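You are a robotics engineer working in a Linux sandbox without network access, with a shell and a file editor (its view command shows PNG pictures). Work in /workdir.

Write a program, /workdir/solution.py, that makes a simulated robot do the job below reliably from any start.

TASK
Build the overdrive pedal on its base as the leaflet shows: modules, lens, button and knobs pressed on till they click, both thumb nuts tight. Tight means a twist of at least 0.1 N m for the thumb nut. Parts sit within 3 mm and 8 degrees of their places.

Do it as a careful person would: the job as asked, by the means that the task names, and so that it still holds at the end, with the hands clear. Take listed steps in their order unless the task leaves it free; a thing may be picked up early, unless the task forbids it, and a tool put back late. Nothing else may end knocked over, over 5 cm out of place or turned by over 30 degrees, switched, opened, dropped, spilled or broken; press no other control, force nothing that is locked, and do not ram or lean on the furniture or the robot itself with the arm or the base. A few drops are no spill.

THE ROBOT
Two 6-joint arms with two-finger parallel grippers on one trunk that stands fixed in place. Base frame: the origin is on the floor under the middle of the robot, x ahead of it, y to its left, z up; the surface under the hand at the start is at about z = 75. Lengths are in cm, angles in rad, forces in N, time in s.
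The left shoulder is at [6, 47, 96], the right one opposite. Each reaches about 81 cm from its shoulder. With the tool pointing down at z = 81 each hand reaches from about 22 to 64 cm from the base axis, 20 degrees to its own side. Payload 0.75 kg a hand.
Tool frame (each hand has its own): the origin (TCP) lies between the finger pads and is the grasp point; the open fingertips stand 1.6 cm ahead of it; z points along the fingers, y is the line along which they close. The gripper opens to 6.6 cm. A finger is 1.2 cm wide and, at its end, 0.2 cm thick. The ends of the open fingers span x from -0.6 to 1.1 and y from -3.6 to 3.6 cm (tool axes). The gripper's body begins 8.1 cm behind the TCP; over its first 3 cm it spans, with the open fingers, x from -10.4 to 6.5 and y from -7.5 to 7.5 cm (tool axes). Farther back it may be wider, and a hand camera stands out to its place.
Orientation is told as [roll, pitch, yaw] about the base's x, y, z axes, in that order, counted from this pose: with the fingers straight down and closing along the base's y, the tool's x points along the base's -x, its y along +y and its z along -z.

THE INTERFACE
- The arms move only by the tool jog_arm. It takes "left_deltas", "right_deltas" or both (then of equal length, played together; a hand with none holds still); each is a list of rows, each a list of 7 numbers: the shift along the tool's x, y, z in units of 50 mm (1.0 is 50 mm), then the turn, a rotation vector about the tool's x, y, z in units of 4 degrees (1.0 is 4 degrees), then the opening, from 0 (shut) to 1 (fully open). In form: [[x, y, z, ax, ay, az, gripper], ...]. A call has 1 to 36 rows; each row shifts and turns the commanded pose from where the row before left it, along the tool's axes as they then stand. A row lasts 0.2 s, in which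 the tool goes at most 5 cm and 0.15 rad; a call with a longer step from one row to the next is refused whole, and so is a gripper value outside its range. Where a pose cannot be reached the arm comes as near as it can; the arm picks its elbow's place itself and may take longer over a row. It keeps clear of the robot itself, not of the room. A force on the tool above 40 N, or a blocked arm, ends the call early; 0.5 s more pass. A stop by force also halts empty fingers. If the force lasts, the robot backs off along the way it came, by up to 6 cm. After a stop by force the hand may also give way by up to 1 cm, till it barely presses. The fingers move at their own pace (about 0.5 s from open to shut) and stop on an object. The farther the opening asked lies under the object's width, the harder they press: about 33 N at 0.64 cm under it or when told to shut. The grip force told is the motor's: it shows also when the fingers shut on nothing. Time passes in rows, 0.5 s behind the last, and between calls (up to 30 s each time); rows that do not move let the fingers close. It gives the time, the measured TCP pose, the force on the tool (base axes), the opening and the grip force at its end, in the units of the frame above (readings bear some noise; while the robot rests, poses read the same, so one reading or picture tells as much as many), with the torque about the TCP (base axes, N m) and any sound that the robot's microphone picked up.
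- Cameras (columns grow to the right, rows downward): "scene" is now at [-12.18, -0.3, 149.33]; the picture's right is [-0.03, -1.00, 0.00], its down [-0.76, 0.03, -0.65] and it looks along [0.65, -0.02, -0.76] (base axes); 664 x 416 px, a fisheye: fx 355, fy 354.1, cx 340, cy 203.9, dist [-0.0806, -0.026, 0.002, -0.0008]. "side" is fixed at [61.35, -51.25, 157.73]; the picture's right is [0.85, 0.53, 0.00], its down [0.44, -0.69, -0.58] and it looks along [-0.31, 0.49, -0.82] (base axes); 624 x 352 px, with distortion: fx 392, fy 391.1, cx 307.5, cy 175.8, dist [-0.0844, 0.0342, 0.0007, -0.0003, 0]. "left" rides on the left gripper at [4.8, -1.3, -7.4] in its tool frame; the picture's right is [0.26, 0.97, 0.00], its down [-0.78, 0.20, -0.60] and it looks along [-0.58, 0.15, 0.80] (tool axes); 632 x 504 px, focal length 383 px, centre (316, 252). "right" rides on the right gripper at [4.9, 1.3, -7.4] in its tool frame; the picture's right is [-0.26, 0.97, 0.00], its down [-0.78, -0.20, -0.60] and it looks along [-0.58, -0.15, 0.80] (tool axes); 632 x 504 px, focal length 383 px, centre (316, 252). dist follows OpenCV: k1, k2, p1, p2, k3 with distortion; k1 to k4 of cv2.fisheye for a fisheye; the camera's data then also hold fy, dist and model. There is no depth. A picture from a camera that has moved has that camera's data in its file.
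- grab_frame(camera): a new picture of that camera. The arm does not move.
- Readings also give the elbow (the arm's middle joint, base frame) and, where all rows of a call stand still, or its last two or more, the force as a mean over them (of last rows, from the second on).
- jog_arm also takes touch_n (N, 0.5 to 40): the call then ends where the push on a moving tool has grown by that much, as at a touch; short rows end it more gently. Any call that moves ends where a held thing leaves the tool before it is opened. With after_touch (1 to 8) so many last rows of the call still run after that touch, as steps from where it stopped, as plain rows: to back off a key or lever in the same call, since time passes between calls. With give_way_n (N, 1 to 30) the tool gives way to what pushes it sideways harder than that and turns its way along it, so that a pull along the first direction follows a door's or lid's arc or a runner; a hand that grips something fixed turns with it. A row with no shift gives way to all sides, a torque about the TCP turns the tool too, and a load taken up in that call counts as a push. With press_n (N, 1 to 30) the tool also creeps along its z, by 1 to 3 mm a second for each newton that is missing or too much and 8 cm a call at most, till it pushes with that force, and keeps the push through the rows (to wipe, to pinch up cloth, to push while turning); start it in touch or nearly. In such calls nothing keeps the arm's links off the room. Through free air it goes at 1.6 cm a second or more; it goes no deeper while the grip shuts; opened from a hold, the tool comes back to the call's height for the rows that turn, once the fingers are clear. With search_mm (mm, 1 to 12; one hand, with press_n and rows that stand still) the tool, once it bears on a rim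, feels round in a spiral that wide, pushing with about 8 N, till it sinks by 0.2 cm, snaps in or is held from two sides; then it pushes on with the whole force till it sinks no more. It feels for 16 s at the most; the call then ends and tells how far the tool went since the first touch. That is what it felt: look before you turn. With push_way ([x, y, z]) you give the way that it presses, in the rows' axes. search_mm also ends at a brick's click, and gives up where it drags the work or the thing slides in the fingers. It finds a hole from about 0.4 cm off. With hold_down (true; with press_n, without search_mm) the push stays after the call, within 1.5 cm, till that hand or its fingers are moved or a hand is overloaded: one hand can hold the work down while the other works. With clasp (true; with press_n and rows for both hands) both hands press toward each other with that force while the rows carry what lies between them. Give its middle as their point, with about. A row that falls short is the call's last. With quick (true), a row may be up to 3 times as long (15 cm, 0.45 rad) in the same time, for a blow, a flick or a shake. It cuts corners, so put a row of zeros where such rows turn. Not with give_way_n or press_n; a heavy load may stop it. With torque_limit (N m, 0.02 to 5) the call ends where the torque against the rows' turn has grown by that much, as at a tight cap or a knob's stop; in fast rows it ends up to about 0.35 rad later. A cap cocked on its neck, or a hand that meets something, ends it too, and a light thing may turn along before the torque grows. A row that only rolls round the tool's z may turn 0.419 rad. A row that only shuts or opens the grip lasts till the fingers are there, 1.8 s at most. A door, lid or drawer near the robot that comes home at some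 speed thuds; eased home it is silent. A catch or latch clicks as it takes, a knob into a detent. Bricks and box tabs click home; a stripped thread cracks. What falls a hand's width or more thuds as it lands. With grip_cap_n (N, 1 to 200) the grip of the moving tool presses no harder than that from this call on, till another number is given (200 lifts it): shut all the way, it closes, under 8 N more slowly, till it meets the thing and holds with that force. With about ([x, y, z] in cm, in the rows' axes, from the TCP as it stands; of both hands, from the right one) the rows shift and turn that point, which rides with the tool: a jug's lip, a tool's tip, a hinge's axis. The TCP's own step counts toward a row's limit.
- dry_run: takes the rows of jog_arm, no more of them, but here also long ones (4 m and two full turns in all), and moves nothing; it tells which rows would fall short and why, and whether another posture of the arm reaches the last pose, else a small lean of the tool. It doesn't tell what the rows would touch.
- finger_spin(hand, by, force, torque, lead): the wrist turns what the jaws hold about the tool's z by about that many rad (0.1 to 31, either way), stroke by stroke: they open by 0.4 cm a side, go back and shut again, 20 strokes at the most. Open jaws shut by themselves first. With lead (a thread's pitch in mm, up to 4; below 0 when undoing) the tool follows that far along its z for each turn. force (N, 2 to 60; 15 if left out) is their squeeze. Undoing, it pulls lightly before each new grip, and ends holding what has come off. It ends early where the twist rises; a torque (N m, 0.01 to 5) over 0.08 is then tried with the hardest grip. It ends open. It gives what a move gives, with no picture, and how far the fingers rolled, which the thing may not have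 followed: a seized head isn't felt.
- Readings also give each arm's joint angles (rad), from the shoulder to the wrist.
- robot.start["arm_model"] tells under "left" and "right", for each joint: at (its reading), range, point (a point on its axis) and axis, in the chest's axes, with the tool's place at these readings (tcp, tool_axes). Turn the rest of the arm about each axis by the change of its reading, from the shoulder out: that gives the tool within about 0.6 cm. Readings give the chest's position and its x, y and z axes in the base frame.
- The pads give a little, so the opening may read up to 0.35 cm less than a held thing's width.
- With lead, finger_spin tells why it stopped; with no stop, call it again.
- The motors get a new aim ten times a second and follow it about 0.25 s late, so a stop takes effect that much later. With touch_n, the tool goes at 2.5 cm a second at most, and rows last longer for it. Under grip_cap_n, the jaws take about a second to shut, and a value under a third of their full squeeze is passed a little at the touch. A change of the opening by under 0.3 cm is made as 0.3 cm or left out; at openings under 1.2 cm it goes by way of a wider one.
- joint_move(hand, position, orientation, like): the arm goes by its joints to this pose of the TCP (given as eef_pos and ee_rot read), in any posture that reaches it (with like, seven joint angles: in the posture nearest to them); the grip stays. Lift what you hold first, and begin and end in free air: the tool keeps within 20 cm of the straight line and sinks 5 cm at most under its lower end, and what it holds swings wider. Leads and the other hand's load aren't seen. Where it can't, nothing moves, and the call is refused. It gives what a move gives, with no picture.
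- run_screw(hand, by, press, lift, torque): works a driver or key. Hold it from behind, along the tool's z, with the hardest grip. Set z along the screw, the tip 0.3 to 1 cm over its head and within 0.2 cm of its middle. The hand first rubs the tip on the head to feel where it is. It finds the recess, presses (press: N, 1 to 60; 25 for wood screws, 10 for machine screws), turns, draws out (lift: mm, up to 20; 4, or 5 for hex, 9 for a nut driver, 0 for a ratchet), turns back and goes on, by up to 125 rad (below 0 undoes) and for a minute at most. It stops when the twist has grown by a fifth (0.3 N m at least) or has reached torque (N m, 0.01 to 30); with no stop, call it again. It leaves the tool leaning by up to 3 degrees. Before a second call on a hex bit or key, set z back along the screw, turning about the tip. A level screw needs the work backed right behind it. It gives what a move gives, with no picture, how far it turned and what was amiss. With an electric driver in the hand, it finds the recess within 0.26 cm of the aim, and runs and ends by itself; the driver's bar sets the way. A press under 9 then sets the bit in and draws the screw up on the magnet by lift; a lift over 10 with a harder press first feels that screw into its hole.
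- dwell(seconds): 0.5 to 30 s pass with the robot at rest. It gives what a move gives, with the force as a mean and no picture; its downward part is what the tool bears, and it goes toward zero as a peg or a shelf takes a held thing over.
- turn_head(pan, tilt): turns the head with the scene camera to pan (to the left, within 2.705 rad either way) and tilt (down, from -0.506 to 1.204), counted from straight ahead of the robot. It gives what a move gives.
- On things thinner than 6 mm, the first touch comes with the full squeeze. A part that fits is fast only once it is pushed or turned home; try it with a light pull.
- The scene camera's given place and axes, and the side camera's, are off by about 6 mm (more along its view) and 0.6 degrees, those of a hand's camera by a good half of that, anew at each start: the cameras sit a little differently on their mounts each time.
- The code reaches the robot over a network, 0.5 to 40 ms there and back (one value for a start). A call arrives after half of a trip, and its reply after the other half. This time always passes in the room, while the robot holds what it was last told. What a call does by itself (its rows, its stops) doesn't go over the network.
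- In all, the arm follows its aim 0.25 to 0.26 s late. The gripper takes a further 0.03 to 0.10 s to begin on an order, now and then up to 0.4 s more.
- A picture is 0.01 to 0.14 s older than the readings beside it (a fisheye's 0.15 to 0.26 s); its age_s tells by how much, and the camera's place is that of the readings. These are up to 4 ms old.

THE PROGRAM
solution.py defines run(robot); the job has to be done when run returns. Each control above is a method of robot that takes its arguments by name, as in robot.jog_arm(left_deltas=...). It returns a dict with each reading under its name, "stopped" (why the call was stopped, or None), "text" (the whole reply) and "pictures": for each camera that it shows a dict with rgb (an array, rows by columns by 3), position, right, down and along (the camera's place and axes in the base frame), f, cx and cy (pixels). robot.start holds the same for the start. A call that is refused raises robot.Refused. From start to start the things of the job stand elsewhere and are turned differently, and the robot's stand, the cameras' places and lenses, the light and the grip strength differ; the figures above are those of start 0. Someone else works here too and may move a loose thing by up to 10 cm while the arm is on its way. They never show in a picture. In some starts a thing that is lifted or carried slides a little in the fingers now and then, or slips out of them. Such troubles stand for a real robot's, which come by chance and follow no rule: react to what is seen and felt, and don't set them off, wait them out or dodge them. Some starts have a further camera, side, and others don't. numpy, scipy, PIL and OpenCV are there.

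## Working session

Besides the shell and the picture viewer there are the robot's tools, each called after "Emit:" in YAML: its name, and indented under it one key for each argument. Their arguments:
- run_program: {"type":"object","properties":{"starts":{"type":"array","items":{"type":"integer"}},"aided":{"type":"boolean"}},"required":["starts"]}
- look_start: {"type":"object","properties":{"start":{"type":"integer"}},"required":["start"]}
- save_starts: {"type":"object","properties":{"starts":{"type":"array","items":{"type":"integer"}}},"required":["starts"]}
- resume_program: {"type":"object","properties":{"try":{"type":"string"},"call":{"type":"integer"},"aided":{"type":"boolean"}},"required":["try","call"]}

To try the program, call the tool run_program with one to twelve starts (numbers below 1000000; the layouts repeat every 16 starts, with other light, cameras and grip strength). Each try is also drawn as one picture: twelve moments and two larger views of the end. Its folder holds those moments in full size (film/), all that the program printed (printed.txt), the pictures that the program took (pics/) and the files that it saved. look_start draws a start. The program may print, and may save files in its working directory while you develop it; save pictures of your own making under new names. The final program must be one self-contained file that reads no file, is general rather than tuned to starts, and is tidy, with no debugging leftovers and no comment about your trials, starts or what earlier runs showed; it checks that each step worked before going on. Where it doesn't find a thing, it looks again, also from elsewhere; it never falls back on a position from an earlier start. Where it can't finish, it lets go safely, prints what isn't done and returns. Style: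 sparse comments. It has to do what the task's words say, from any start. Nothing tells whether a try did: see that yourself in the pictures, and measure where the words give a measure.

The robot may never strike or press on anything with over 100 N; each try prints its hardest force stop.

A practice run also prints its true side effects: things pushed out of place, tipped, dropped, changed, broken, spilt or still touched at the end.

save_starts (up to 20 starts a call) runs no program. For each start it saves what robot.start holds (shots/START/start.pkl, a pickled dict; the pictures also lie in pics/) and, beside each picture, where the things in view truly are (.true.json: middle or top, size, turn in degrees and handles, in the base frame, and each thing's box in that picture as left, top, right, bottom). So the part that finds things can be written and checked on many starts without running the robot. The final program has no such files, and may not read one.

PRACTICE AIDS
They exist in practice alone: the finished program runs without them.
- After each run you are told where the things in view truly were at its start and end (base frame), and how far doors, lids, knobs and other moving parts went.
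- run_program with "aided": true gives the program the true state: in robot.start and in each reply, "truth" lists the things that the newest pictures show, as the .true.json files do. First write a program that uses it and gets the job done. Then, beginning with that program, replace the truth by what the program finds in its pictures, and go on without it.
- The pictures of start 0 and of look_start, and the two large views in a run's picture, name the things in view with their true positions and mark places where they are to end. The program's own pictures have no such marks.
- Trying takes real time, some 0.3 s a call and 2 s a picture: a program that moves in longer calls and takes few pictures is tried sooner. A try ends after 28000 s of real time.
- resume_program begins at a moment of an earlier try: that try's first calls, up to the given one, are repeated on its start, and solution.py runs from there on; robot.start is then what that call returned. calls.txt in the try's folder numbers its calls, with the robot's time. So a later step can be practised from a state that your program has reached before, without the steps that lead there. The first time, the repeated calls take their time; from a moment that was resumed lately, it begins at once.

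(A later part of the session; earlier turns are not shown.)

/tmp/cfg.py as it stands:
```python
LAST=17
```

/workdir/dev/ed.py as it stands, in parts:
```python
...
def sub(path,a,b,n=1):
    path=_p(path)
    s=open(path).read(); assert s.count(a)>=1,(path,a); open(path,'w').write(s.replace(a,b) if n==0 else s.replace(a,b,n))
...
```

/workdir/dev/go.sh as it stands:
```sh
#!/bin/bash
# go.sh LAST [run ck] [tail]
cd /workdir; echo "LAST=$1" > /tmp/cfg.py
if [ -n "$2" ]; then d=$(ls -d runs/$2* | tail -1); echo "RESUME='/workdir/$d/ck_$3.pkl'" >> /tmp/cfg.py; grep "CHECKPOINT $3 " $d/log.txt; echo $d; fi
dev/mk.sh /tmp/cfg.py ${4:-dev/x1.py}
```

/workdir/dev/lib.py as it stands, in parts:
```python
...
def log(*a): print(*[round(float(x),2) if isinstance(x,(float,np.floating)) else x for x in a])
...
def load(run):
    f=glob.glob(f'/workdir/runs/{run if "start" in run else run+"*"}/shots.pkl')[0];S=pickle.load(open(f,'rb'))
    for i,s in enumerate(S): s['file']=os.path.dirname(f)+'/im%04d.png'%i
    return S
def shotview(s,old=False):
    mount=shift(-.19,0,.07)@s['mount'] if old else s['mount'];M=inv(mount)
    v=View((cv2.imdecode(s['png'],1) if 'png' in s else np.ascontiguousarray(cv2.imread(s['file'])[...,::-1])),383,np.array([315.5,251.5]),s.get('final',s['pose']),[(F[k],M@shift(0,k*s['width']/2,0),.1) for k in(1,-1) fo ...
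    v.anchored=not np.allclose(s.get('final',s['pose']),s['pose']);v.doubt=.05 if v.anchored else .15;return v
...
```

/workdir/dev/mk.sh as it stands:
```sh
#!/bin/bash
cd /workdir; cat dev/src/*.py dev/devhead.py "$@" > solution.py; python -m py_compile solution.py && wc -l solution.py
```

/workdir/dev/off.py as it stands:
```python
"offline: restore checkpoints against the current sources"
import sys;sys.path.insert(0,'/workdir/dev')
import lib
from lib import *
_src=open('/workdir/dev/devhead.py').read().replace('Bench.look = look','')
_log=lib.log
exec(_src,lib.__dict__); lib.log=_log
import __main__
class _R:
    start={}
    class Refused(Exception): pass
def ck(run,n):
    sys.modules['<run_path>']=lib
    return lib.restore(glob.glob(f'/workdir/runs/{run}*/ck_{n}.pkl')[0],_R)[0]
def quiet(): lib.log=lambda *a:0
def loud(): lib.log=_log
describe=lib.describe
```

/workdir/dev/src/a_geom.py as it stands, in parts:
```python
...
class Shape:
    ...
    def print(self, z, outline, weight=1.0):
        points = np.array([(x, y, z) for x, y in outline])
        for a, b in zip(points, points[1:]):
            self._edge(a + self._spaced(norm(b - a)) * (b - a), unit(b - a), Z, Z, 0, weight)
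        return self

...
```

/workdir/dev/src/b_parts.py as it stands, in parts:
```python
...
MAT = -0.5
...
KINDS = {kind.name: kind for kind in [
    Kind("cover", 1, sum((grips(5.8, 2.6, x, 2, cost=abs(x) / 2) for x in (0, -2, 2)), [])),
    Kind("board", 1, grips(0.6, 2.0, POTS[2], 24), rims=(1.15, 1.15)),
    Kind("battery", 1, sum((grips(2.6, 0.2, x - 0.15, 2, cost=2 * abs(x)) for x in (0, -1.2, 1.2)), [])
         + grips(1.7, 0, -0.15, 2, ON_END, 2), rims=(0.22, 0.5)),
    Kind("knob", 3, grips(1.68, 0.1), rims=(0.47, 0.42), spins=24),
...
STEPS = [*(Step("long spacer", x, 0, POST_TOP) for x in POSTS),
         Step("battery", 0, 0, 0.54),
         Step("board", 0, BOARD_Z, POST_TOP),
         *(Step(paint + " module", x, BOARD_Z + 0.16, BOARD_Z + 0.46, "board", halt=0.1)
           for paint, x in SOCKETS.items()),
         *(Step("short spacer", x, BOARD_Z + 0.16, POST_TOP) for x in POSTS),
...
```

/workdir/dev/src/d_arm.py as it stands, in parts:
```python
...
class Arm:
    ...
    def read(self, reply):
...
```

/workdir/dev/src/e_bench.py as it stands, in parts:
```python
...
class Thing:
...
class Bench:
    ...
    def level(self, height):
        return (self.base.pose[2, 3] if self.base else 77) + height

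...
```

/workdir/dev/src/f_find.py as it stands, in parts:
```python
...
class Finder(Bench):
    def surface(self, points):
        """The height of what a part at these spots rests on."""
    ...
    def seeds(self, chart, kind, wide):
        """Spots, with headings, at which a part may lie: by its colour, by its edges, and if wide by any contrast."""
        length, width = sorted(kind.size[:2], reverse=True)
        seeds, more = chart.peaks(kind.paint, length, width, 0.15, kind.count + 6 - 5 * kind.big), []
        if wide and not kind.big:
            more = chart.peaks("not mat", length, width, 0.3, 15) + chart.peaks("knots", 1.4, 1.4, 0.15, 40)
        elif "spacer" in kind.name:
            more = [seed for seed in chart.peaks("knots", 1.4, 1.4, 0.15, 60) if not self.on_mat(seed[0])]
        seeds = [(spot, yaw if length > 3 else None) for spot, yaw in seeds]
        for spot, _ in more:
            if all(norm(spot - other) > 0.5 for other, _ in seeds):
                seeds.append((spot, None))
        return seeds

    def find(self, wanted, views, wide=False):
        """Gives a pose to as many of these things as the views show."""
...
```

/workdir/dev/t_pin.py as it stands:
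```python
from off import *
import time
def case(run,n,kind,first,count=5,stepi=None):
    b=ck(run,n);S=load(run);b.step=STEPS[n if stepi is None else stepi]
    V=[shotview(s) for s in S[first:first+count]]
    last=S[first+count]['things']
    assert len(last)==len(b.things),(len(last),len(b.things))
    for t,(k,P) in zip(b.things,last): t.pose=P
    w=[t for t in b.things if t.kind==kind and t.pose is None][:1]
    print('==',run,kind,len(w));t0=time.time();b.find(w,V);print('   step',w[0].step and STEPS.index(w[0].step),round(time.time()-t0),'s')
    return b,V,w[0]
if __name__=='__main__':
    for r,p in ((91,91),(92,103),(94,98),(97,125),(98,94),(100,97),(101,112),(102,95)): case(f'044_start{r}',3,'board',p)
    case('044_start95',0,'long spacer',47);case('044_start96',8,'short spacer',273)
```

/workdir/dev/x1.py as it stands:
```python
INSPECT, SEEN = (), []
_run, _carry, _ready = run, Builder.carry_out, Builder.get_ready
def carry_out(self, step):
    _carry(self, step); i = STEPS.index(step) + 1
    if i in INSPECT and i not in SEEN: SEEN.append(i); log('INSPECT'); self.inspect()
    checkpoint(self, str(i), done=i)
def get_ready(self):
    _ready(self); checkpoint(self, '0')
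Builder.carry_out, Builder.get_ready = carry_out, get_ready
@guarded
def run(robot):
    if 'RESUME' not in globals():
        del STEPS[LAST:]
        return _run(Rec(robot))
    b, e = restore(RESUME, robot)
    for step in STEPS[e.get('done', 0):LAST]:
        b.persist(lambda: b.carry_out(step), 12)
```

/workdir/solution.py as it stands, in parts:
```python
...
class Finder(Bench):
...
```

```bash
cd /workdir/dev; cat > /tmp/t1.py <<'E'
from t_pin import *
import lib
run='046_start118'
b=ck(run,15);S=load(run);b.step=STEPS[15]
V=[shotview(s) for s in S[340:345]]
for t,(k,P) in zip(b.things,S[345]['things']): t.pose=P
w=[t for t in b.things if t.kind=='knob' and t.pose is None][:1]
t0=time.time();b.find(w,V,True);print(time.time()-t0)
E
PYTHONPATH=.:$PYTHONPATH python /tmp/t1.py
cat > t_wide.py <<'E'
"false positives of the wide search: ask for one more part than there is"
from t_pin import *
import lib,re
small=[k for k in KINDS if not KINDS[k].big]
for n,run in enumerate(sys.argv[2:]):
    b=ck(run,0);S=load(run);b.step=STEPS[0]
    L=open(glob.glob(f'/workdir/runs/{run}/log.txt')[0]).read()
    n0=next(i for i,s in enumerate(S) if any(k=='rails' for k,_ in s['things']))
    V=[shotview(s) for s in S[n0-18:n0]]
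    for kind in [small[(3*n+int(sys.argv[1])+j)%len(small)] for j in range(3)]:
        out=[];lib.log=lambda *a:out.append(a)
        t=lib.Thing(kind,None);t0=time.time();b.find([t],V,True)
        print(run,kind,round(time.time()-t0),'s','FOUND' if t.pose is not None else '',[(round(float(a[2]),2),np.round(a[3]).tolist(),a[5]) for a in out[:3]],flush=True)
E
ls /workdir/runs | tail -30 | tr '\n' ' '
(timeout 500 python t_wide.py 0 046_start113 046_start114 046_start115 046_start116 > /tmp/w1.txt 2>&1 &) ; timeout 500 python t_wide.py 1 046_start117 046_start119 046_start120 046_start121 > /tmp/w2.txt 2>&1; sleep 20; cat /tmp/w1.txt /tmp/w2.txt
```

```text
found knob 0.81 [41.    1.18 76.71] [ 0. -0.  1.] 
  rival knob 0.45 [ 61.72 -28.52  75.88] [-1.   0.  -0.2] 
  rival knob 0.44 [ 60.7  -27.11  76.79] [-1.   0.  -0.2] 
  rival knob 0.41 [ 62.92 -12.9   75.89] [-1.   0.  -0.2] 
  rival knob 0.41 [ 61.08 -11.76  76.71] [0. 0. 1.] 
  rival knob 0.4 [ 60.33 -25.89  76.8 ] [-1.  -0.  -0.2] 
  rival knob 0.34 [37.18 26.95 75.88] [-1.   0.  -0.2] 
  rival knob 0.33 [37.14 21.38 76.78] [-1.   0.  -0.2] 
  rival knob 0.32 [46.42 15.82 81.24] [-1.   0.  -0.2] 
  rival knob 0.17 [47.71 10.05 81.23] [-0.  0.  1.] PIN
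  rival knob 0.16 [47.73 13.36 81.25] [-0.  0.  1.] PIN
11.93122911453247
044_start93 044_start94 044_start95 044_start96 044_start97 044_start98 044_start99 045_start103 045_start104 045_start105 045_start106 045_start107 045_start108 045_start109 045_start110 045_start111 045_start112 046_start113 046_start114 046_start115 046_start116 046_start117 046_start118 046_start119 046_start120 046_start121 046_start122 046_start123 046_start124 047_start122 046_start113 battery 127 s  [(0.36, [55.0, 38.0, 76.0], ''), (0.34, [54.0, 37.0, 76.0], ''), (0.33, [35.0, 44.0, 76.0], '')]
046_start113 knob 13 s  [(0.35, [56.0, -24.0, 76.0], ''), (0.32, [40.0, 11.0, 77.0], ''), (0.32, [55.0, 37.0, 77.0], '')]
046_start113 button 12 s  [(0.38, [44.0, -11.0, 77.0], ''), (0.38, [45.0, -11.0, 77.0], ''), (0.38, [41.0, -10.0, 77.0], '')]
046_start114 nut 5 s  [(0.34, [39.0, 45.0, 76.0], ''), (0.33, [50.0, -11.0, 77.0], ''), (0.33, [58.0, 39.0, 77.0], '')]
046_start114 lens 4 s  [(0.38, [39.0, 45.0, 76.0], ''), (0.36, [59.0, 10.0, 76.0], ''), (0.35, [59.0, -25.0, 76.0], '')]
046_start114 red module 5 s  [(0.39, [39.0, 44.0, 76.0], ''), (0.13, [47.0, 4.0, 79.0], 'PIN')]
046_start115 yellow module 8 s  [(0.36, [40.0, 10.0, 77.0], ''), (0.17, [43.0, 2.0, 79.0], 'PIN')]
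046_start115 blue module 8 s  [(0.66, [43.0, -6.0, 77.0], ''), (0.39, [41.0, 11.0, 77.0], ''), (0.38, [34.0, 45.0, 76.0], '')]
046_start115 long spacer 4 s  [(0.53, [60.0, -46.0, 76.0], ''), (0.46, [34.0, 45.0, 76.0], ''), (0.43, [53.0, 11.0, 76.0], '')]
046_start116 short spacer 5 s  [(0.55, [64.0, 25.0, 76.0], ''), (0.51, [61.0, -45.0, 76.0], ''), (0.48, [62.0, 41.0, 76.0], '')]
046_start117 knob 12 s  [(0.39, [56.0, -23.0, 76.0], ''), (0.37, [39.0, 12.0, 77.0], ''), (0.37, [56.0, -23.0, 77.0], '')]
046_start117 button 8 s  [(0.4, [44.0, -10.0, 77.0], ''), (0.39, [44.0, -10.0, 77.0], ''), (0.39, [40.0, -10.0, 77.0], '')]
046_start117 nut 6 s  [(0.35, [39.0, 12.0, 77.0], ''), (0.33, [32.0, 45.0, 76.0], ''), (0.12, [42.0, -9.0, 81.0], 'PIN')]
046_start119 lens 5 s  [(0.37, [51.0, 25.0, 76.0], ''), (0.36, [34.0, 60.0, 76.0], ''), (0.32, [54.0, 25.0, 76.0], '')]
046_start119 red module 7 s  [(0.37, [34.0, 59.0, 76.0], ''), (0.1, [43.0, 20.0, 79.0], 'PIN')]
046_start119 yellow module 8 s  [(0.34, [34.0, 59.0, 76.0], ''), (0.13, [43.0, 16.0, 79.0], 'PIN')]
046_start120 blue module 7 s  [(0.63, [42.0, -7.0, 77.0], ''), (0.36, [35.0, 44.0, 76.0], ''), (0.23, [42.0, -3.0, 79.0], 'PIN')]
046_start120 long spacer 4 s  [(0.53, [58.0, -47.0, 76.0], ''), (0.49, [54.0, 10.0, 77.0], ''), (0.44, [35.0, 45.0, 76.0], '')]
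046_start120 short spacer 4 s  [(0.54, [56.0, -51.0, 76.0], ''), (0.53, [60.0, 19.0, 76.0], ''), (0.39, [55.0, 11.0, 77.0], '')]
046_start121 battery 104 s  [(0.4, [52.0, 23.0, 78.0], ''), (0.35, [58.0, -7.0, 77.0], ''), (0.34, [57.0, 31.0, 77.0], '')]
046_start121 knob 9 s  [(0.35, [59.0, 59.0, 76.0], ''), (0.32, [41.0, 26.0, 77.0], ''), (0.31, [46.0, 26.0, 77.0], '')]
046_start121 button 7 s  [(0.34, [41.0, 27.0, 77.0], ''), (0.26, [44.0, 8.0, 82.0], 'PIN')]
```

```bash
cd /workdir/dev; cat > /tmp/e.py <<'E'
from ed import *
sub('f_find.py','''                seeds.append((spot, None))
        return seeds
''','''                seeds.append((spot, None))
        return [seed for seed in seeds if self.step or self.surface(seed[0]) < self.level(MAT + 0.1)]
''')
E
PYTHONPATH=.:$PYTHONPATH python /tmp/e.py; sed -n 1,60p src/b_parts.py; cat t_lay.py; cat src/g_plan.py
```

```text
# ---------------------------------------------------------------- the kit, as the leaflet shows it
# The pedal's frame: origin on the middle of the base plate's top, x toward the foot switch.

MAT = -0.5
TABLE = MAT - 0.9
POSTS, POST_TOP = (-9.5, 9.5), 5.2
POTS = (-6.4, -3.0, 0.4)
SOCKETS = {"red": -4.7, "yellow": -1.3, "blue": 3.2}
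SWITCH, LAMP = 6.4, 3.4
BOARD_Z, COVER_TOP = 1.9, 3.96
TIP, PAD = 1.62, 0.36        # the fingertip's end and the finger's middle line, in the tool's frame


def both(a, b):
    return [(a, b), (-b, -a)]


def with_nest(s):
    s.painted("wood")
    for end, arm in zip(both(11.06, 11.855), both(8.5, 11.06)):
        s.box(end, (-3.755, 3.755), (MAT, -0.115), 0.03)
        for ys in both(2.96, 3.755):
            s.box(arm, ys, (MAT, -0.115), 0.03)
    return s


def plate_shape():
    s = Shape("metal", 0.25).box((-10.99, 10.99), (-2.88, 2.88), (MAT - 0.03, -0.02), 0.1, 0.4)
    for x in POSTS:
        s.lathe(x, 0, [(0.25, 0), (0.25, POST_TOP - 0.14), (0.15, POST_TOP)], weight=1.5)
    s.painted("blue").box((5.4, 7.4), (-1, 1), (0, 0.01), weight=1.5).painted("black")
    for end, arm in zip(both(2.5, 2.8), both(1.21, 2.5)):
        s.box(end, (-1.68, 1.68), (0, 0.54), 0.06)
        for ys in both(1.38, 1.68):
            s.box(arm, ys, (0, 0.54), 0.06)
    return s


def board_shape():
    s = Shape("green", 0.2).box((-10.3, 10.3), (-2.29, 2.29), (0, 0.16), 0.02)
    for x in POSTS:
        s.hole(x, 0, 0.16, 0.3).hole(x, 0, 0, 0.3, -1)
    s.painted("metal")
    for x in POTS:
        s.lathe(x, 0, [(0.8, 0.16), (0.8, 0.96)], 0.04, 0.6).lathe(x, 0, [(0.3, 0.96), (0.3, 3.27), (0.2, 3.37)])
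    s.lathe(SWITCH, 0, [(0.58, 1.56), (0.58, 2.86), (0.47, 2.98)])
    s.lathe(SWITCH, 0, [(0.45, 2.98), (0.45, 3.68), (0.35, 3.78)])
    s.painted("blue").box((SWITCH - 0.9, SWITCH + 0.9), (-0.9, 0.9), (0.16, 1.56), 0.04)
    for paint, x in SOCKETS.items():
        s.painted(paint)
        for xs, ys in zip(both(0.64, 0.84), both(1.05, 1.245)):
            s.box(np.add(xs, x), (-1.245, 1.245), (0.16, 0.46), 0.02).box((x - 0.64, x + 0.64), ys, (0.16, 0.46), 0.02)
    return s


def cover_shape():
    s = Shape("orange", 0.2).box((-11, 11), (-2.9, 2.9), (0, COVER_TOP), 0.005)
    for x, r in [(x, 0.325) for x in POSTS] + [(x, 0.405) for x in POTS] + [(SWITCH, 0.68)]:
"kinematic dry runs of the planner: t_lay.py seed jitter layouts..."
import sys,time,json;sys.path.insert(0,'/workdir/dev')
from off import *
quiet();seed=int(sys.argv[1]);jit=float(sys.argv[2])
def tele(self,path,*a,**k):
    self.q=path[-1]
    if self.held: self.held.pose=self.tool()@self.hold
    self.width=self.width if self.held else self.opening
    return False
Arm.follow=tele
def layout(n,rng):
    b=ck('036_start19',0);T={}
    for f in glob.glob(f'/workdir/shots/{n}/**/*.true.json',recursive=True):
        d=json.load(open(f)); d=d if isinstance(d,list) else d.get('things',d)
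        for t in d: T[t['name'],tuple(t.get('centre',()))]=t
    bd=[t for t in T.values() if 'board' in t['name']][0]['centre']
    import os;dx=float(os.environ.get('DX',0));mv=shift(bd[0]-9.3,bd[1],76.4)@turn(-Z*np.pi/2)@inv(b.base.pose)
    for t in b.things:
        if t.kind!='trunk': t.pose=mv@t.pose
    parts=[t for t in b.things if t.sort and t.kind!='board']
    for t in parts: t.pose=None
    def put(th,xy,yaw,rest):
        th.pose=None;p=np.r_[xy,0.]
        fl=b.surface(p+th.shape.radius*.55*np.array([X,Y,-X,-Y,0*X])*(0 if th.sort.big else 1))
        P=shift(*xy,fl.max())@turn(Z*yaw)@th.sort.rests[rest][0]
        return P,np.ptp(fl)<.01
    for t in T.values():
        k=t['name'].replace('thumb ','');k=[q for q in KINDS if q in k or ('module' in q and 'module' in k and q.split()[0] in k)]
        th=[p for p in parts if k and p.kind==k[0] and p.pose is None]
        if th and 'yaw' in t:
            lie=t.get('tilt') not in(0,180);th=th[0]
            th.pose,_=put(th,t['centre'][:2],t['yaw']*DEG+(lie and 'spacer' in th.kind)*rng.integers(2)*np.pi/2,int(lie))
            th.pose[2,3]+=t['foot_top_z'][0]-apply(th.pose,np.vstack(th.shape.corners))[:,2].min()
    for th in parts:
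        if th.pose is None or (rng.random()<jit):
            old=th.pose[:2,3] if th.pose is not None else b.base.pose[:2,3]+(0,-22)
            for _ in range(500):
                a=rng.random()*6.3;P,flat=put(th,old+rng.random()**.5*10*np.array([np.cos(a),np.sin(a)]),rng.random()*6.3,rng.integers(len(th.sort.rests))*(rng.random()<.3))
                if flat and not b.on_pedal(P) and all(apart(th.shape,P,o.shape,o.pose,1)>.4 for o in b.things if o.pose is not None and o.kind not in('mat','low clutter')) and P[0,3]<b.base.pose[0,3]+(15 if P[1,3]>b.base.pose[1,3]-15 else 11): break
            th.pose=P
    for t in b.things:
        if t.kind!='trunk': t.pose=shift(dx,0,0)@t.pose
    return b
for n in map(int,sys.argv[3:]):
    b=layout(n,np.random.default_rng(seed*100+n));out=[];t0=time.time()
    for a in b.arms: a.trim=np.eye(4)
    for i,step in enumerate(STEPS):
        goal=b.place_of(step);th=min((t for t in b.things if t.kind==step.kind and not t.step),key=lambda t:norm(t.centre-goal[:3,3]));s='';p0=th.pose;th0=th;b.step=step
        try:
            for _ in range(7):
                m=b.plan(th0,goal,step.rise);arm=m.arm;th=m.thing;s+='*'*(th is not th0);s+=arm.name[0]+(f'{m.cost:.0f}' if m.cost>3 else '');hand=inv(m.hold);th.pose=m.source
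                b.park(b.other(arm));b.travel(arm,shift(0,0,max(m.rise,3))@th.pose@hand,m.opening)
                arm.held,arm.hold,arm.width=th,m.hold,m.width;arm.follow([arm.joints(shift(0,0,m.rise-.5)@th.pose@hand)])
                b.travel(arm,shift(0,0,step.rise if m.seated else 1.5)@m.target@hand)
                if m.seated and not b.watch(arm,m.target): s+='(nowatch)'
                arm.held=None;th.pose=m.target;arm.opening=m.release;arm.follow([arm.joints(shift(0,0,max(step.rise,2.2) if m.seated else 3)@th.pose@hand)])
                if m.seated: break
            else: s+=' LOOP'
            th.step=step
            if step.kind=='nut':
                arm=min(b.arms,key=lambda a:norm(a.shoulder-th.centre));sp,pose,pi=b.stance(arm,th.pose);b.park(b.other(arm));b.travel(arm,pose(0,2),2.6);s+=f'~{pi/DEG:.0f}/{sp:.1f}'
        except Trouble as e:
            s+=f' !!{e} {(p0[:3,3]-b.base.pose[:3,3]).round(1)} up{p0[2,:3].round(0)} ax{p0[:2,2].round(1)}'
            for a in b.arms: a.held=None
        th=th0;th.pose=goal;th.step=step;out.append(s)
    print(n,' '.join(out),f'{time.time()-t0:.0f}s',flush=True)


# ---------------------------------------------------------------- choosing grips

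PITCHES = np.arange(-180, 180, 7.5) * DEG


class Stop:
    """A pose at which a part is taken or left, and the grips (arm, place on the part, pitch) that can hold it there."""

    def __init__(self, bench, thing, pose, rise, seated=False, toll=0.0):
        self.bench, self.thing, self.pose, self.rise, self.seated, self.toll = bench, thing, pose, rise, seated, toll
        kind = self.kind = thing.sort
        floor = apply(pose, np.vstack(kind.shape.corners))[:, 2].min() + kind.rims[int(bench.on_pedal(pose))]
        self.ways, self.depths, self.known = {}, {}, {}
        variants = pose @ np.array(kind.same)
        for (g, (_, _, extra)), p in itertools.product(enumerate(kind.grips), range(len(PITCHES))):
            T = variants @ self.hand(g, p, 0)
            fit = (abs(T[:, 2, 1]) < 0.2) & (T[:, 2, 2] < -0.54)
            if not fit.any():
                continue
            tips = apply(T[fit.argmax()], np.array([[PAD - 0.5, 0, TIP], [PAD + 0.5, 0, TIP]]))
            most = min(0.65, (tips[:, 2].min() - floor) / -T[fit.argmax(), 2, 2])
            least = max(0.1 - 0.45 / (abs(np.tan(PITCHES[p])) + 1e-6), -0.2) if kind.round else -0.2
            for arm in bench.arms if most >= least else ():
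                wrist = arm.wrist(T)
                stretch = np.maximum(norm(wrist, axis=1), norm(wrist + Z * rise, axis=1))
                facing = -(unit(T[:, :2, 0]) * unit(wrist[:, :2])).sum(1)
                tilt = np.arccos(np.clip(-T[:, 2, 2], -1, 1)) / ((20 if seated else 45) * DEG)
                cost = (tilt ** 2 + extra * (0.5 + seated) + 0.3 * (1 - facing) ** 2
                        + 0.3 * np.maximum(stretch - 57, 0) ** 2 + 2 * max(0.3 - most, 0))
                good = np.flatnonzero(fit & (stretch < 58.9))
                if len(good):
                    self.ways[arm, g, p] = [(cost[i], variants[i]) for i in good[np.argsort(cost[good])]]
                    self.depths[arm, g, p] = most, least

    def hand(self, g, p, depth):
        """The tool's pose in the part's frame, with the fingertips this far past the grip's middle."""
        return self.kind.grips[g][0] @ turn(Y * (np.pi - PITCHES[p])) @ shift(-PAD, 0, depth - TIP)

    def best(self, grip):
        """The cost, the part's pose, the fingers' opening and their depth for the best hand pose with this grip."""
        if grip not in self.known:
            most, least = self.depths[grip]
            self.known[grip] = self.search(grip, most, 0) or self.search(grip, least, 3) or (np.inf,)
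        return self.known[grip]

    def search(self, grip, depth, toll):
        arm, width, hand, found = grip[0], self.kind.grips[grip[1]][1], self.hand(*grip[1:], depth), None
        if self.kind.big and apart(PALMS[arm.side], hand, self.kind.shape, np.eye(4), 1) < 0.5:
            return None
        skip = [self.thing] + [t for t in self.bench.things
                               if t.kind == "low clutter" and (self.kind.big or t.holds(self.pose[:3, 3], 0))]
        for cost, pose in self.ways[grip]:
            T = pose @ hand
            failures = sum(other is arm and norm(gap(P, T) * (1, 1, 1, 8, 8, 8)) < 3 for other, P in self.bench.failed)
            cost += toll + 20 * max(arm.rough_joints(T)[1] - 1.07, 0) + 2 * failures
            if found and cost >= found[0]:
                continue
            if not all(arm.reaches(shift(0, 0, up) @ T, 59.2, 0.15) for up in (0, self.rise)):
                continue
            for spare, tight in (0.6, 0), (0.3, 0.1 if self.seated else 0.5):
                opening, room = min(width + 2 * spare, 6.6), 1.0
                for height in (0, 0.55, self.rise / 2 + 0.3, self.rise):
                    if room >= 0.1:
                        free = self.bench.room(arm, shift(0, 0, height) @ T, opening, skip=skip, limit=room)
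                        room = room if height == 0 and free >= 0.1 else free
                total = cost + tight + 4 * max(0.7 - room, 0) ** 2
                if room >= 0.1 and not (found and found[0] <= total):
                    found = total, pose, opening, depth
                if room > 0.4:
                    break
        return found


class Move:
    """Taking a part at one stop and leaving it at another."""

    def __init__(self, start, end, grip, cost):
        self.thing, self.arm, self.width = start.thing, grip[0], start.kind.grips[grip[1]][1]
        self.cost, self.seated, self.rise = cost, end.seated, start.rise
        _, self.source, self.opening, first = start.best(grip)
        _, self.target, self.release, second = end.best(grip)
        self.hold = inv(start.hand(*grip[1:], min(first, second)))


def first_move(start, ends, stages=()):
    """The first move of the cheapest way to one of the ends, with changes of grip at the stages; or None."""
    stops = [start, *ends, *stages]
    keys = list({grip: None for stop in stops for grip in stop.ways})
    costs = np.array([[stop.ways[grip][0][0] if grip in stop.ways else np.inf for grip in keys] for stop in stops])
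    tolls, rows = np.array([[stop.toll] for stop in stops]), np.arange(len(stops))[:, None]
    while keys:
        # leave[n][s, k]: the least cost still to come when grip k leaves the part at stop s, with up to n more moves
        leave, take = [np.where((rows > 0) & (rows <= len(ends)), costs + tolls, np.inf)], []
        for _ in range(3 * bool(stages)):
            take.append(costs + leave[-1].min(0))
            leave.append(np.where(rows > len(ends), costs + tolls + take[-1].min(1, keepdims=True), leave[0]))
        take.append(costs + leave[-1].min(0))
        total, s, path = take[-1][0].min(), 0, []
        if total > 40:
            break
        for n in reversed(range(len(take))):
            if not 0 < s <= len(ends):
                k = take[n][s].argmin()
                path += [(s, k), (s := leave[n][:, k].argmin(), k)]
        dearer = 0
        for s, k in path:
            if dearer < np.inf:
                cost = stops[s].best(keys[k])[0]
                dearer, costs[s, k] = dearer + cost - costs[s, k], cost
        if dearer < (0.3 if stages else 1e-6):
            return Move(start, stops[path[1][0]], keys[path[0][1]], total)
    return None


class Planner(Finder):
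    def clearings(self, thing, near):
        """Spots with free room round them, level with a point; those next to it come first."""
        radius, spots = thing.shape.radius, []
        on_mat = near[2] > self.level(MAT - 0.1)
        others = [t for t in self.things if t is not thing and t.pose is not None and not (on_mat and t is self.mat)]
        ring = (radius + 0.8) * np.array([X, Y, -X, -Y])
        grid = (np.arange(-2.5, 12, 1.0), np.arange(-21, 21.1, 1.5)) if on_mat else ((-1, 1), range(-9, 10, 3))
        for x, y in itertools.product(*grid):
            p = near + (x, y, 0)
            if (abs(self.surface(p + ring) - p[2]) < 0.1).all():
                probes = p + [(0, 0, 0.2), (0, 0, 1.2)]
                free = min(t.shape.distance(apply(inv(t.pose), probes), 7) for t in others) - radius
                if free > 1:
                    spots.append((np.hypot(x, y) + 3 * max(3 - free, 0), p))
        chosen = []
        for _, p in sorted(spots, key=lambda spot: spot[0]):
            if all(norm(p - other) > 4 for other in chosen):
                chosen.append(p)
        return chosen

    def stages(self, thing, rests):
        """Stops at which a part may be set down to be taken anew."""
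        kind, stops = thing.sort, []
        for back, y, floor, count in ((7, 0, MAT, 3), (7, -19, MAT, 2), (7, 19, MAT, 2), (15, 0, TABLE, 2)):
            near = np.array([self.base.pose[0, 3] - back, y, self.level(floor)])
            for spot, (rest, period) in itertools.product(self.clearings(thing, near)[:count], rests):
                toll = 3 + 1.5 * (floor == TABLE) + 2 * (kind.round and rest[2, 2] ** 2 < 0.5)
                toll += 0.15 * max(norm(spot - self.base.centre) - 18, 0)
                stops += [Stop(self, thing, shift(*spot) @ turn(Z * yaw) @ rest, 1.5, toll=toll)
                          for yaw in np.arange(0, period - 0.01, np.pi / 6)]
        return stops

    def plan(self, thing, goal, rise):
        """The next move toward a part's place: straight there, to a better grip, or of what is in its way."""
        start = Stop(self, thing, thing.pose, max(rise, 2) if self.on_pedal(thing.pose) else 2.5)
        ends, stages = [Stop(self, thing, goal, rise, True)], []
        move = first_move(start, ends)
        for rests, fair in ((thing.sort.rests[:1], 5), (thing.sort.rests[1:], 12)):
            if rests and not (move and move.cost < fair + 99 * thing.sort.big):
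                stages += self.stages(thing, rests)
                move = first_move(start, ends, stages)
        near = [(apart(t.shape, t.pose, thing.shape, thing.pose, 6), t) for t in self.things
                if t.sort and t is not thing and t.pose is not None and not t.step]
        for distance, other in sorted(near, key=lambda pair: pair[0]):
            if move is None and distance < 6:
                spots = [stop for stop in self.stages(other, other.sort.rests)
                         if norm(stop.pose[:3, 3] - thing.centre) > 6 + thing.shape.radius]
                move = first_move(Stop(self, other, other.pose, 2.5), spots)
        if move is None:
            raise Trouble(f"no grip reaches the {thing.kind}")
        return move
```

```bash
cd /workdir/dev; cat src/d_arm.py
```

```text
# ---------------------------------------------------------------- the arms

class Trouble(Exception):
    """A step did not go as planned."""


class Lost(Trouble):
    """A part is not where it was thought to be."""

    def __init__(self, thing):
        super().__init__(f"the {thing.kind} went missing")
        self.thing = thing


def hand_pose(yaw, pitch=0.0):
    """Fingers down, the camera looking toward yaw; pitch swings the fingers that way."""
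    return turn(Z * yaw) @ turn(Y * (np.pi - pitch))


class Arm:
    JOINTS = [0, 1, 3, 4, 5, 6]
    FRICTION = np.array([4.4, 11.5, 6.5, 2, 2, 3]) * 1e-3     # how far a joint trails its aim
    SAG = np.array([0, -7, -4.3, 0, 0, 0]) * 1e-3
    STIFFNESS = np.array([44, 182, 220, 28, 80, 10]) * 100   # N cm per rad
    GRAIN = np.repeat((0.01, 0.01 * DEG), 3)                 # what the robot rounds its rows to
    PLAY = np.array([1, 1, 1, 1.5, 2, 7]) * 1e-3
    WOBBLE = np.array([1, 1, 1.5, 1.5, 2, 3]) * 1e-3         # what the calibration cannot foresee
    # errors: joint offsets, bending under weight, play in the gears, the shoulder's and the flange's pose
    USUAL = np.r_[np.zeros(6), 0, -0.008, -0.017, 0, -0.008, 0, -PLAY * (0.8, 0.5, 0.5, 0.5, 0.8, 0.9), np.zeros(12)]
    SPREAD = np.r_[0.02, 0.025, 0.03, 0.045, 0.045, 0.06, 1e-4, 0.008, 0.01, 0.012, 0.012, 0.01, PLAY * 0.5,
                   0.15, 0.15, 0.15, 0.006, 0.006, 0.002, 0.15, 0.1, 0.2, 0.005, 0.005, 0.005]

    def __init__(self, robot, name):
        self.robot, self.name, self.side = robot, name, 1 if name == "left" else -1
        model, start = robot.start["arm_model"][name], robot.start
        chest = axes_pose(start["chest position"], start["chest axes"])
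        self.at, self.range = (np.array(model[key])[self.JOINTS] for key in ("at", "range"))
        self.pivots = apply(chest, np.array(model["point"])[self.JOINTS])
        self.axes = unit(np.array(model["axis"])[self.JOINTS] @ chest[:3, :3].T)
        self.flange = chest @ axes_pose(model["tcp"], model["tool_axes"])
        self.shoulder = self.pivots[1]
        links = np.diff(np.vstack([self.pivots[[1, 2, 4]], self.flange[:3, 3]]), axis=0)
        self.upper, self.fore, self.reach = norm(links, axis=1)
        self.zero = self.at - self.geometric(self.flange)
        self.errors, self.slack, self.trim = self.USUAL.copy(), np.zeros(6), np.eye(4)
        self.q, self.opening, self.held, self.hold, self.clasp = self.at, 6.6, None, None, 0
        self.read(start)
        self.lag, self.friction, self.gain = self.SAG, self.FRICTION, 0.7
        self.aim, self.anchored, self.clicked, self.popped = self.q + self.lag, False, False, False
        picture = start["pictures"][name]
        camera = axes_pose(picture["position"], [picture[key] for key in ("right", "down", "along")])
        self.mount = inv(self.chain(self.q)[0]) @ camera
        self.balance = np.array([-0.12, -0.13])

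    def chain(self, q):
        """The tool's pose as the motors tell it, and each joint's axis and a point on it."""
        T, axes, pivots = np.eye(4), np.empty((6, 3)), np.empty((6, 3))
        for i, (axis, pivot, angle) in enumerate(zip(self.axes, self.pivots, q - self.at)):
            axes[i], pivots[i] = T[:3, :3] @ axis, T[:3, :3] @ pivot + T[:3, 3]
            step = turn(axis * angle)
            step[:3, 3] = pivot - step[:3, :3] @ pivot
            T = T @ step
        return T @ self.flange, axes, pivots

    def tool(self, q=None, slack=None, errors=None):
        """Where the tool truly is."""
        q, slack = (self.q if q is None else q), (self.slack if slack is None else slack)
        e = self.errors if errors is None else errors
        T, axes, pivots = self.chain(q)
        arm = apply(T, np.array([-1.5, 0, -10])) - pivots
        lever = (axes[:, 0] * arm[:, 1] - axes[:, 1] * arm[:, 0]) / 30
        T = self.chain(q + e[:6] + e[6:12] * lever + e[12:18] * slack)[0]
        T = shift(*self.shoulder) @ twist(e[18:24]) @ shift(*-self.shoulder) @ T @ twist(e[24:])
        return self.trim @ T if errors is None else T

    def wrist(self, T):
        return T[..., :3, 3] - self.reach * T[..., :3, 2] - self.shoulder

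    def stretch(self, T):
        return norm(self.wrist(T))

    def geometric(self, T):
        """The joint angles of an ideal arm whose tool is at T."""
        wrist = self.wrist(T)
        d, a, b = np.clip(norm(wrist), 5, self.upper + self.fore - 0.01), self.upper, self.fore
        waist = np.arctan2(wrist[1], wrist[0])
        shoulder = np.arccos(wrist[2] / norm(wrist)) - np.arccos((a * a + d * d - b * b) / (2 * a * d))
        elbow = np.pi - np.arccos((a * a + b * b - d * d) / (2 * a * b))
        M = (turn(Z * waist) @ turn(Y * (shoulder + elbow))).T @ T
        roll, spin = np.arctan2(M[1, 2], M[0, 2]), np.arctan2(M[2, 1], -M[2, 0])
        return np.array([-self.side * waist, shoulder, elbow, -self.side * roll, lean(M), -self.side * spin])

    def rough_joints(self, T):
        return self.geometric(T) + self.zero

    def reaches(self, T, stretch=58.8, spare=0.1):
        q, spare = self.rough_joints(T) - self.errors[:6], spare * np.array([1, 0.4, 1, 1, 1, 1])
        if not (24 < self.stretch(T) < stretch and q[4] > 0.3 and abs(q[3]) < 1.7
                and (q > self.range[:, 0] + spare).all() and (q < self.range[:, 1] - spare).all()):
            return False
        T = shift(*self.shoulder * (-1, 0, -1)) @ self.chain(q)[0]
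        return (TRUNK.distance(apply(T, PALMS[self.side].points)) > 0.4
                and TRUNK.distance(apply(T, -self.reach * Z[None]), 7) > 6)

    def refine(self, T, q, pose_of):
        for _ in range(8):
            here, axes, pivots = self.chain(q)
            miss = gap(pose_of(q), T)
            J = np.vstack([np.cross(axes, here[:3, 3] - pivots).T, axes.T * 20])
            q = q + np.linalg.solve(J.T @ J + 1e-3 * np.eye(6), J.T @ (miss * (1, 1, 1, 20, 20, 20)))
            if norm(miss) < 1e-3:
                break
        return q

    def joints(self, T, slack=None):
        T = shift(*unit(self.wrist(T)) * min(60 - self.stretch(T), 0)) @ T
        return self.refine(T, self.rough_joints(T) - self.errors[:6], lambda q: self.tool(q, slack))

    @property
    def bears(self):
        """Whether the tool presses down on something."""
        return self.force[2] > 8

    def read(self, reply):
        roll, pitch, yaw = reply[self.name + "_ee_rot"]
        T = shift(*reply[self.name + "_eef_pos"]) @ turn(Z * yaw) @ turn(Y * pitch) @ turn(X * roll) @ turn(Y * np.pi)
        q = np.array(reply[self.name + "_joint angles"])[self.JOINTS]
        self.q = (q + self.refine(T, q, lambda q: self.chain(q)[0])) / 2
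        self.reply, self.width = reply, reply[self.name + "_grip_width"]
        self.force = np.array(reply[self.name + "_wrist_force"])
        self.torque = np.array(reply[self.name + "_ft_torque"])  # dev
        if self.held:
            self.held.pose = self.tool() @ self.hold

    def play(self, poses, aim, **options):
        """Plays one row for each pose on the way to this aim; tells whether the arm was stopped."""
        T, rows = self.chain(self.aim)[0], []
        for pose in poses:
            row = np.round(untwist(inv(T) @ pose) / self.GRAIN) * self.GRAIN
            T = T @ twist(row)
            rows.append([*map(float, row / np.repeat((5, 4 * DEG), 3)), float(np.clip(self.opening / 6.6, 0, 1))])
        self.read(self.robot.jog_arm(**{self.name + "_deltas": rows}, **options))
        text, self.aim = self.reply["text"], self.refine(T, aim, lambda q: self.chain(q)[0])
        sounds = "".join(line for line in text.splitlines() if "heard" in line)
        self.clicked = (self.clicked or "snap" in sounds or "click" in sounds) and "pop" not in sounds
        self.popped |= "pop" in sounds
        stopped = bool(self.reply["stopped"]) or "out of reach" in text or abs(aim - self.q).max() > 0.25
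        if stopped:
            self.aim, self.lag, self.gain = self.q, self.SAG, 0.7
        if self.held and self.width < self.clasp - 0.35:
            thing, self.held = self.held, None
            raise Lost(thing)
        return stopped

    def send(self, aims, **options):
        knots, aims = [self.aim] + list(aims), []
        for a, b in zip(knots, knots[1:]):
            step = gap(self.chain(a)[0], self.chain(b)[0])
            aims += list(np.linspace(a, b, int(max(norm(step[:3]) / 4.5, norm(step[3:]) / 0.135)) + 2)[1:])
        calls = [aims[i:i + 36] for i in range(0, len(aims), 36)]
        return any(self.play([self.chain(q)[0] for q in call], call[-1], **options) for call in calls)

    def follow(self, path, pace=3.5, free=True, **options):
        """Goes through these joint angles, with the aim ahead by what friction takes, and eases out at the end."""
        knots, steps = [self.q] + list(path), []
        for a, b in zip(knots, knots[1:]):
            poses = [self.chain(a + (b - a) * t)[0] for t in np.linspace(0, 1, 7)]
            moves = np.array([gap(A, B) for A, B in zip(poses, poses[1:])])
            length, angle = norm(moves[:, :3], axis=1).max(), norm(moves[:, 3:], axis=1).max()
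            n = int(6 * max(length / pace, angle / min(0.11, pace / 4))) + 1
            steps += [a + (b - a) * (i + 1) / n for i in range(n)]
        last = ([self.q] + steps)[-2]
        steps[-1:] = [last + (steps[-1] - last) * t for t in (0.55, 0.85, 1, 1)]
        start, before, aims, slack = self.q, self.q, [], self.slack
        side = np.clip((self.aim - self.q - self.lag) / self.friction, -1, 1) * (abs(steps[-1] - start) > 5e-4)
        for q in steps:
            side = np.clip(side + (q - before) / 5e-4, -1, 1)
            slack = np.clip(slack + (q - before) / self.PLAY, -1, 1)
            aims.append(q + self.lag + side * self.friction)
            before = q
        stopped = self.send(aims, **options)
        small = len(path) == 1 and abs(self.q - start).max() <= 0.1
        self.slack = np.clip(self.slack + (self.q - start) / self.PLAY, -1, 1) if small else slack
        free = free and not stopped and not self.bears
        if free and abs(self.q - start).max() > 0.1 and abs(steps[-1] - self.q).max() > 0.03:
            # so wide a miss means that the robot's aim is not where it was thought to be
            log('  RESYNC', self.name, (steps[-1] - self.q) * 1e3, self.q)
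            self.aim, self.lag, self.gain = self.q + self.SAG + side * self.friction, self.SAG, 0.5
        elif free:
            short = np.clip(steps[-1] - self.q, -0.04 * self.gain, 0.04 * self.gain) * (abs(side) == 1)
            MOVES.append((self.name, start, steps[-1], self.q, self.aim, side, len(steps), self.force, self.reply[self.name + "_ft_torque"]))  # dev
            self.lag = np.clip(self.lag + self.gain * short, self.SAG - 0.03, self.SAG + 0.03)
            if self.gain == 0.2:
                self.friction = np.clip(self.friction + 0.06 * short * side, 0.5 * self.FRICTION, 1.6 * self.FRICTION)
            self.gain = max(self.gain / (1 + 0.6 * self.gain), 0.2)
        return stopped

    def line(self, T, pace=3.5, **options):
        here = self.tool()
        way = gap(here, T)
        n = int(max(norm(way[:3]) / 1.5, norm(way[3:]) / 0.1)) + 1
        return self.follow([self.joints(nudge(here, way * (i + 1) / n)) for i in range(n)], pace, **options)

    def settle(self, T, close=0.05, tries=9):
        """Creeps up on a pose till the readings agree with it, asking less with each try."""
        for close in close + 0.01 * np.arange(tries):
            miss = gap(self.tool(), T)
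            near = norm(miss[:3] * (1, 1, 0.5)) < close and norm(miss[3:]) < close * 0.25
            if near or self.bears and miss[2] < 0:
                break
            goal = self.joints(T)
            self.follow([self.joints(T, np.clip(self.slack + (goal - self.q) / self.PLAY, -1, 1))])

    def roll(self, angle, pace, **options):
        """Turns the last joint alone."""
        T, angles = self.chain(self.aim)[0], np.linspace(0, angle, int(abs(angle) / pace) + 2)[1:]
        return self.play([T @ turn(Z * a) for a in angles], self.aim - self.side * angle * np.eye(6)[5], **options)

    def relax(self):
        """Takes the strain off the joints, so that they stay where they are."""
        self.send([self.q + self.lag])

    def grip(self, opening, **options):
        self.opening = opening
        self.send([self.q + self.lag] * 2, **options)

    def push(self, forces, **options):
        """Presses straight down where the tool is, with one force for each row."""
        T, axes, pivots = self.chain(self.q)
        levers = -np.cross(axes, apply(T, np.array([PAD, 0, TIP])) - pivots)[:, 2]
        return self.send([self.q + self.lag + levers * force / self.STIFFNESS for force in forces], **options)

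    def pieces(self, T, width):
        """The gripper's shapes and their poses."""
        return [(PALMS[self.side], T)] + [(shapes[s], T @ shift(0, s * width / 2, 0))
                                          for s in (1, -1) for shapes in (FINGERS, KNUCKLES)]

    def bones(self, q):
        pivots = self.chain(q)[2]
        return np.vstack([np.linspace(pivots[1], pivots[2], 7), np.linspace(pivots[2], pivots[4], 9)])


class Calibration:
    """Finds both arms' errors and the pedal's pose from sightings of the pedal."""

    def __init__(self, arms, pedal):
        self.arms, self.guess, self.sightings = arms, pedal, []
        self.usual = np.r_[Arm.USUAL, Arm.USUAL, np.zeros(4)]
        self.spread = np.r_[Arm.SPREAD, Arm.SPREAD, 3, 3, 0.3, 0.1]
        self.x, self.cov = self.usual.copy(), np.diag(self.spread ** 2)

    def pedal(self, x=None):
        x = (self.x if x is None else x)[-4:]
        return nudge(self.guess, np.r_[x[:3], 0, 0, x[3]])

    def share(self, arm):
        return np.r_[np.arange(30) + 30 * self.arms.index(arm), 60:64]

    def expect(self, arm, q, slack, x):
        return inv(arm.tool(q, slack, x[:30]) @ arm.mount) @ self.pedal(x)

    def linear(self, arm, q, slack):
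        x = self.x[self.share(arm)]
        back = inv(self.expect(arm, q, slack, x))
        J = np.zeros((6, len(self.x)))
        J[:, self.share(arm)] = slope(lambda y: untwist(back @ self.expect(arm, q, slack, y)), x)[1]
        wobble = J[:, self.share(arm)[:6]] * Arm.WOBBLE
        return J, wobble @ wobble.T + np.diag([0.03, 0.03, 0.03, 1e-3, 1e-3, 1e-3]) ** 2

    def doubt(self, arm):
        """The covariance of the pedal's pose as this arm's camera will see it now."""
        J, noise = self.linear(arm, arm.q, arm.slack)
        return noise / 4 if arm.anchored else (J @ self.cov @ J.T + noise) * 2

    def add(self, arm, seen, info):
        error = inv(info / 6 + np.diag(np.repeat((5, 0.3), 3) ** -2.0))
        self.sightings.append([arm, arm.q, arm.slack, seen, error, None])
        few = len(self.sightings) < 20
        for sweep in range(3 if few else 1):
            H, push = np.diag(self.spread ** -2.0), (self.usual - self.x) / self.spread ** 2
            for sighting in self.sightings:
                arm, q, slack, seen, error, linear = sighting
                if linear is None or len(self.sightings) in (2, 5, 9, 14, 19):
                    sighting[5] = linear = self.linear(arm, q, slack)
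                miss = untwist(inv(self.expect(arm, q, slack, self.x[self.share(arm)])) @ seen)
                weight = inv(linear[1] + error)
                if sweep or not few or sighting is not self.sightings[-1]:
                    weight = weight / max(1, miss @ weight @ miss / 15)
                H += linear[0].T @ weight @ linear[0]
                push += linear[0].T @ weight @ miss
            self.cov = inv(H)
            self.x = self.x + self.cov @ push
        for arm in self.arms:
            arm.errors = self.x[self.share(arm)[:30]]
```

```bash
cd /workdir/dev; (DX=-1.2 timeout 560 python t_lay.py 1 0 0 1 2 3 4 5 6 7 8 9 10 11 12 13 14 15 > /tmp/l1.txt 2>&1 &); DX=1.2 timeout 560 python t_lay.py 2 0.15 0 1 2 3 4 5 6 7 8 9 10 11 12 13 14 15 > /tmp/l2.txt 2>&1; sleep 10; cat /tmp/l1.txt; echo; cat /tmp/l2.txt
```

```text
0 l l r l r4 r r l l l r5~0/2.5 r~0/2.5 r r r3 r r 37s
1 l r r r r r7l r l l4 l r~0/2.5 r~0/2.5 r r r r r 41s
2 l l4 r r3 r4 r10r7l r l l3r l r4~0/2.5 r~0/2.5 r r r r r 41s
3 l l r r r r6l r7r l l3r l r~0/2.5 r~0/2.5 r r r r r 54s
4 l l3 r4 l r4l r4l r l l l r3l~0/2.5 r~15/1.4 r r r3l r15r6l r 36s
5 l l r r r r r l l9r l r~0/2.5 r~0/2.5 r r r r r 27s
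6 l l r5l l r4l r4l r4l l10l l l r4l~0/2.5 r~25/1.1 r r4l r3l r3l r4 31s
7 l l r5l l l l l3 l l l l~0/2.5 r~0/2.5 r l l l l3 27s
8 l l r r r r r l r l r~0/2.5 r~0/2.5 r r r r r 23s
9 l l r3l l r3l l r6l l l l l~0/2.5 r~0/2.5 r r3l l l l4 31s
10 l r r r r r r6r l l3 l r~0/2.5 r~0/2.5 r r r r r 24s
11 l l r r r r r l r l r~0/2.5 r~0/2.5 r r r r r 22s
12 l l r4l l r11l7l r4l r7l l15l6l l l r3l~0/2.5 r~25/1.1 r r4l r3l r3l r4 41s
13 l l r5 l r3l r3l r4l l l l l~0/2.5 r~0/2.5 r r l r4 l 29s
14 l l14l5r r r r11l r7l r6r l l3 l r~0/2.5 r~0/2.5 r r r r r 35s

0 l l r l r3l r4 r l l l r3l~0/2.5 r~0/2.5 r r r4 r r15r6l 37s
1 l r r r r r r7r l l4 l r~0/2.5 r13r5r~0/2.5 r r r r r 41s
2 l l3r r r4 r4l r4 r l l3r l r5~0/2.5 r~0/2.5 r r r3 r r 42s
3 l l3 r r r8l r r l l3r l r~0/2.5 r~0/2.5 r r r r r 38s
4 l l5r r5l l r7l r4l r10l7 l l4 l r3l~0/2.5 r~25/1.2 r r r3l r4 r 46s
5 l l3 l r r6l r r7r l l15l5r l r~0/2.5 r~0/2.5 r r r r r 28s
6 l l r5l l r4l r4l r5l l9l l l r4l~0/2.5 r~40/1.1 r3 r4l r3l r3l r3l 32s
7 l l r5l l l7l l r3l l l l l~0/2.5 r~0/2.5 r3 l4 l l r14r6l 34s
8 l l3 r r r r7l r l r l r~0/2.5 r~0/2.5 r r r r r 20s
9 l l r6l l l r5l r3l l l l r3l~0/2.5 r~0/2.5 r3 r3l l l l 32s
10 l r r r r r r7r l l4 l r~0/2.5 r~0/2.5 r r r r r 20s
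11 l l3 r5 r r4 r r l r l r~0/2.5 r~0/2.5 r r r r r 18s
12 l l r5l l r5l r4l r4l l9l l l r3l~0/2.5 r~40/1.1 r3 r5l r3l r3l r14l6l 36s
13 l l r5l l l r3l r7l l6l l l l4~0/2.5 r~20/1.2 r r3 l3 r5 r3 28s
14 l l9r r r r3 r r l l4 l r~0/2.5 r~0/2.5 r r r r r 21s
15 l l r5l l r3l l l4 l l l l~0/2.5 r5l~0/2.5 r3 r3l l l l4 31s
```

```bash
cd /workdir
dev/go.sh 17; cp solution.py dev/sol_048.py; cp -r dev/src dev/src_ctx12; python -c "import ast;ast.parse(open('solution.py').read())"
```

```text
2448 solution.py
```

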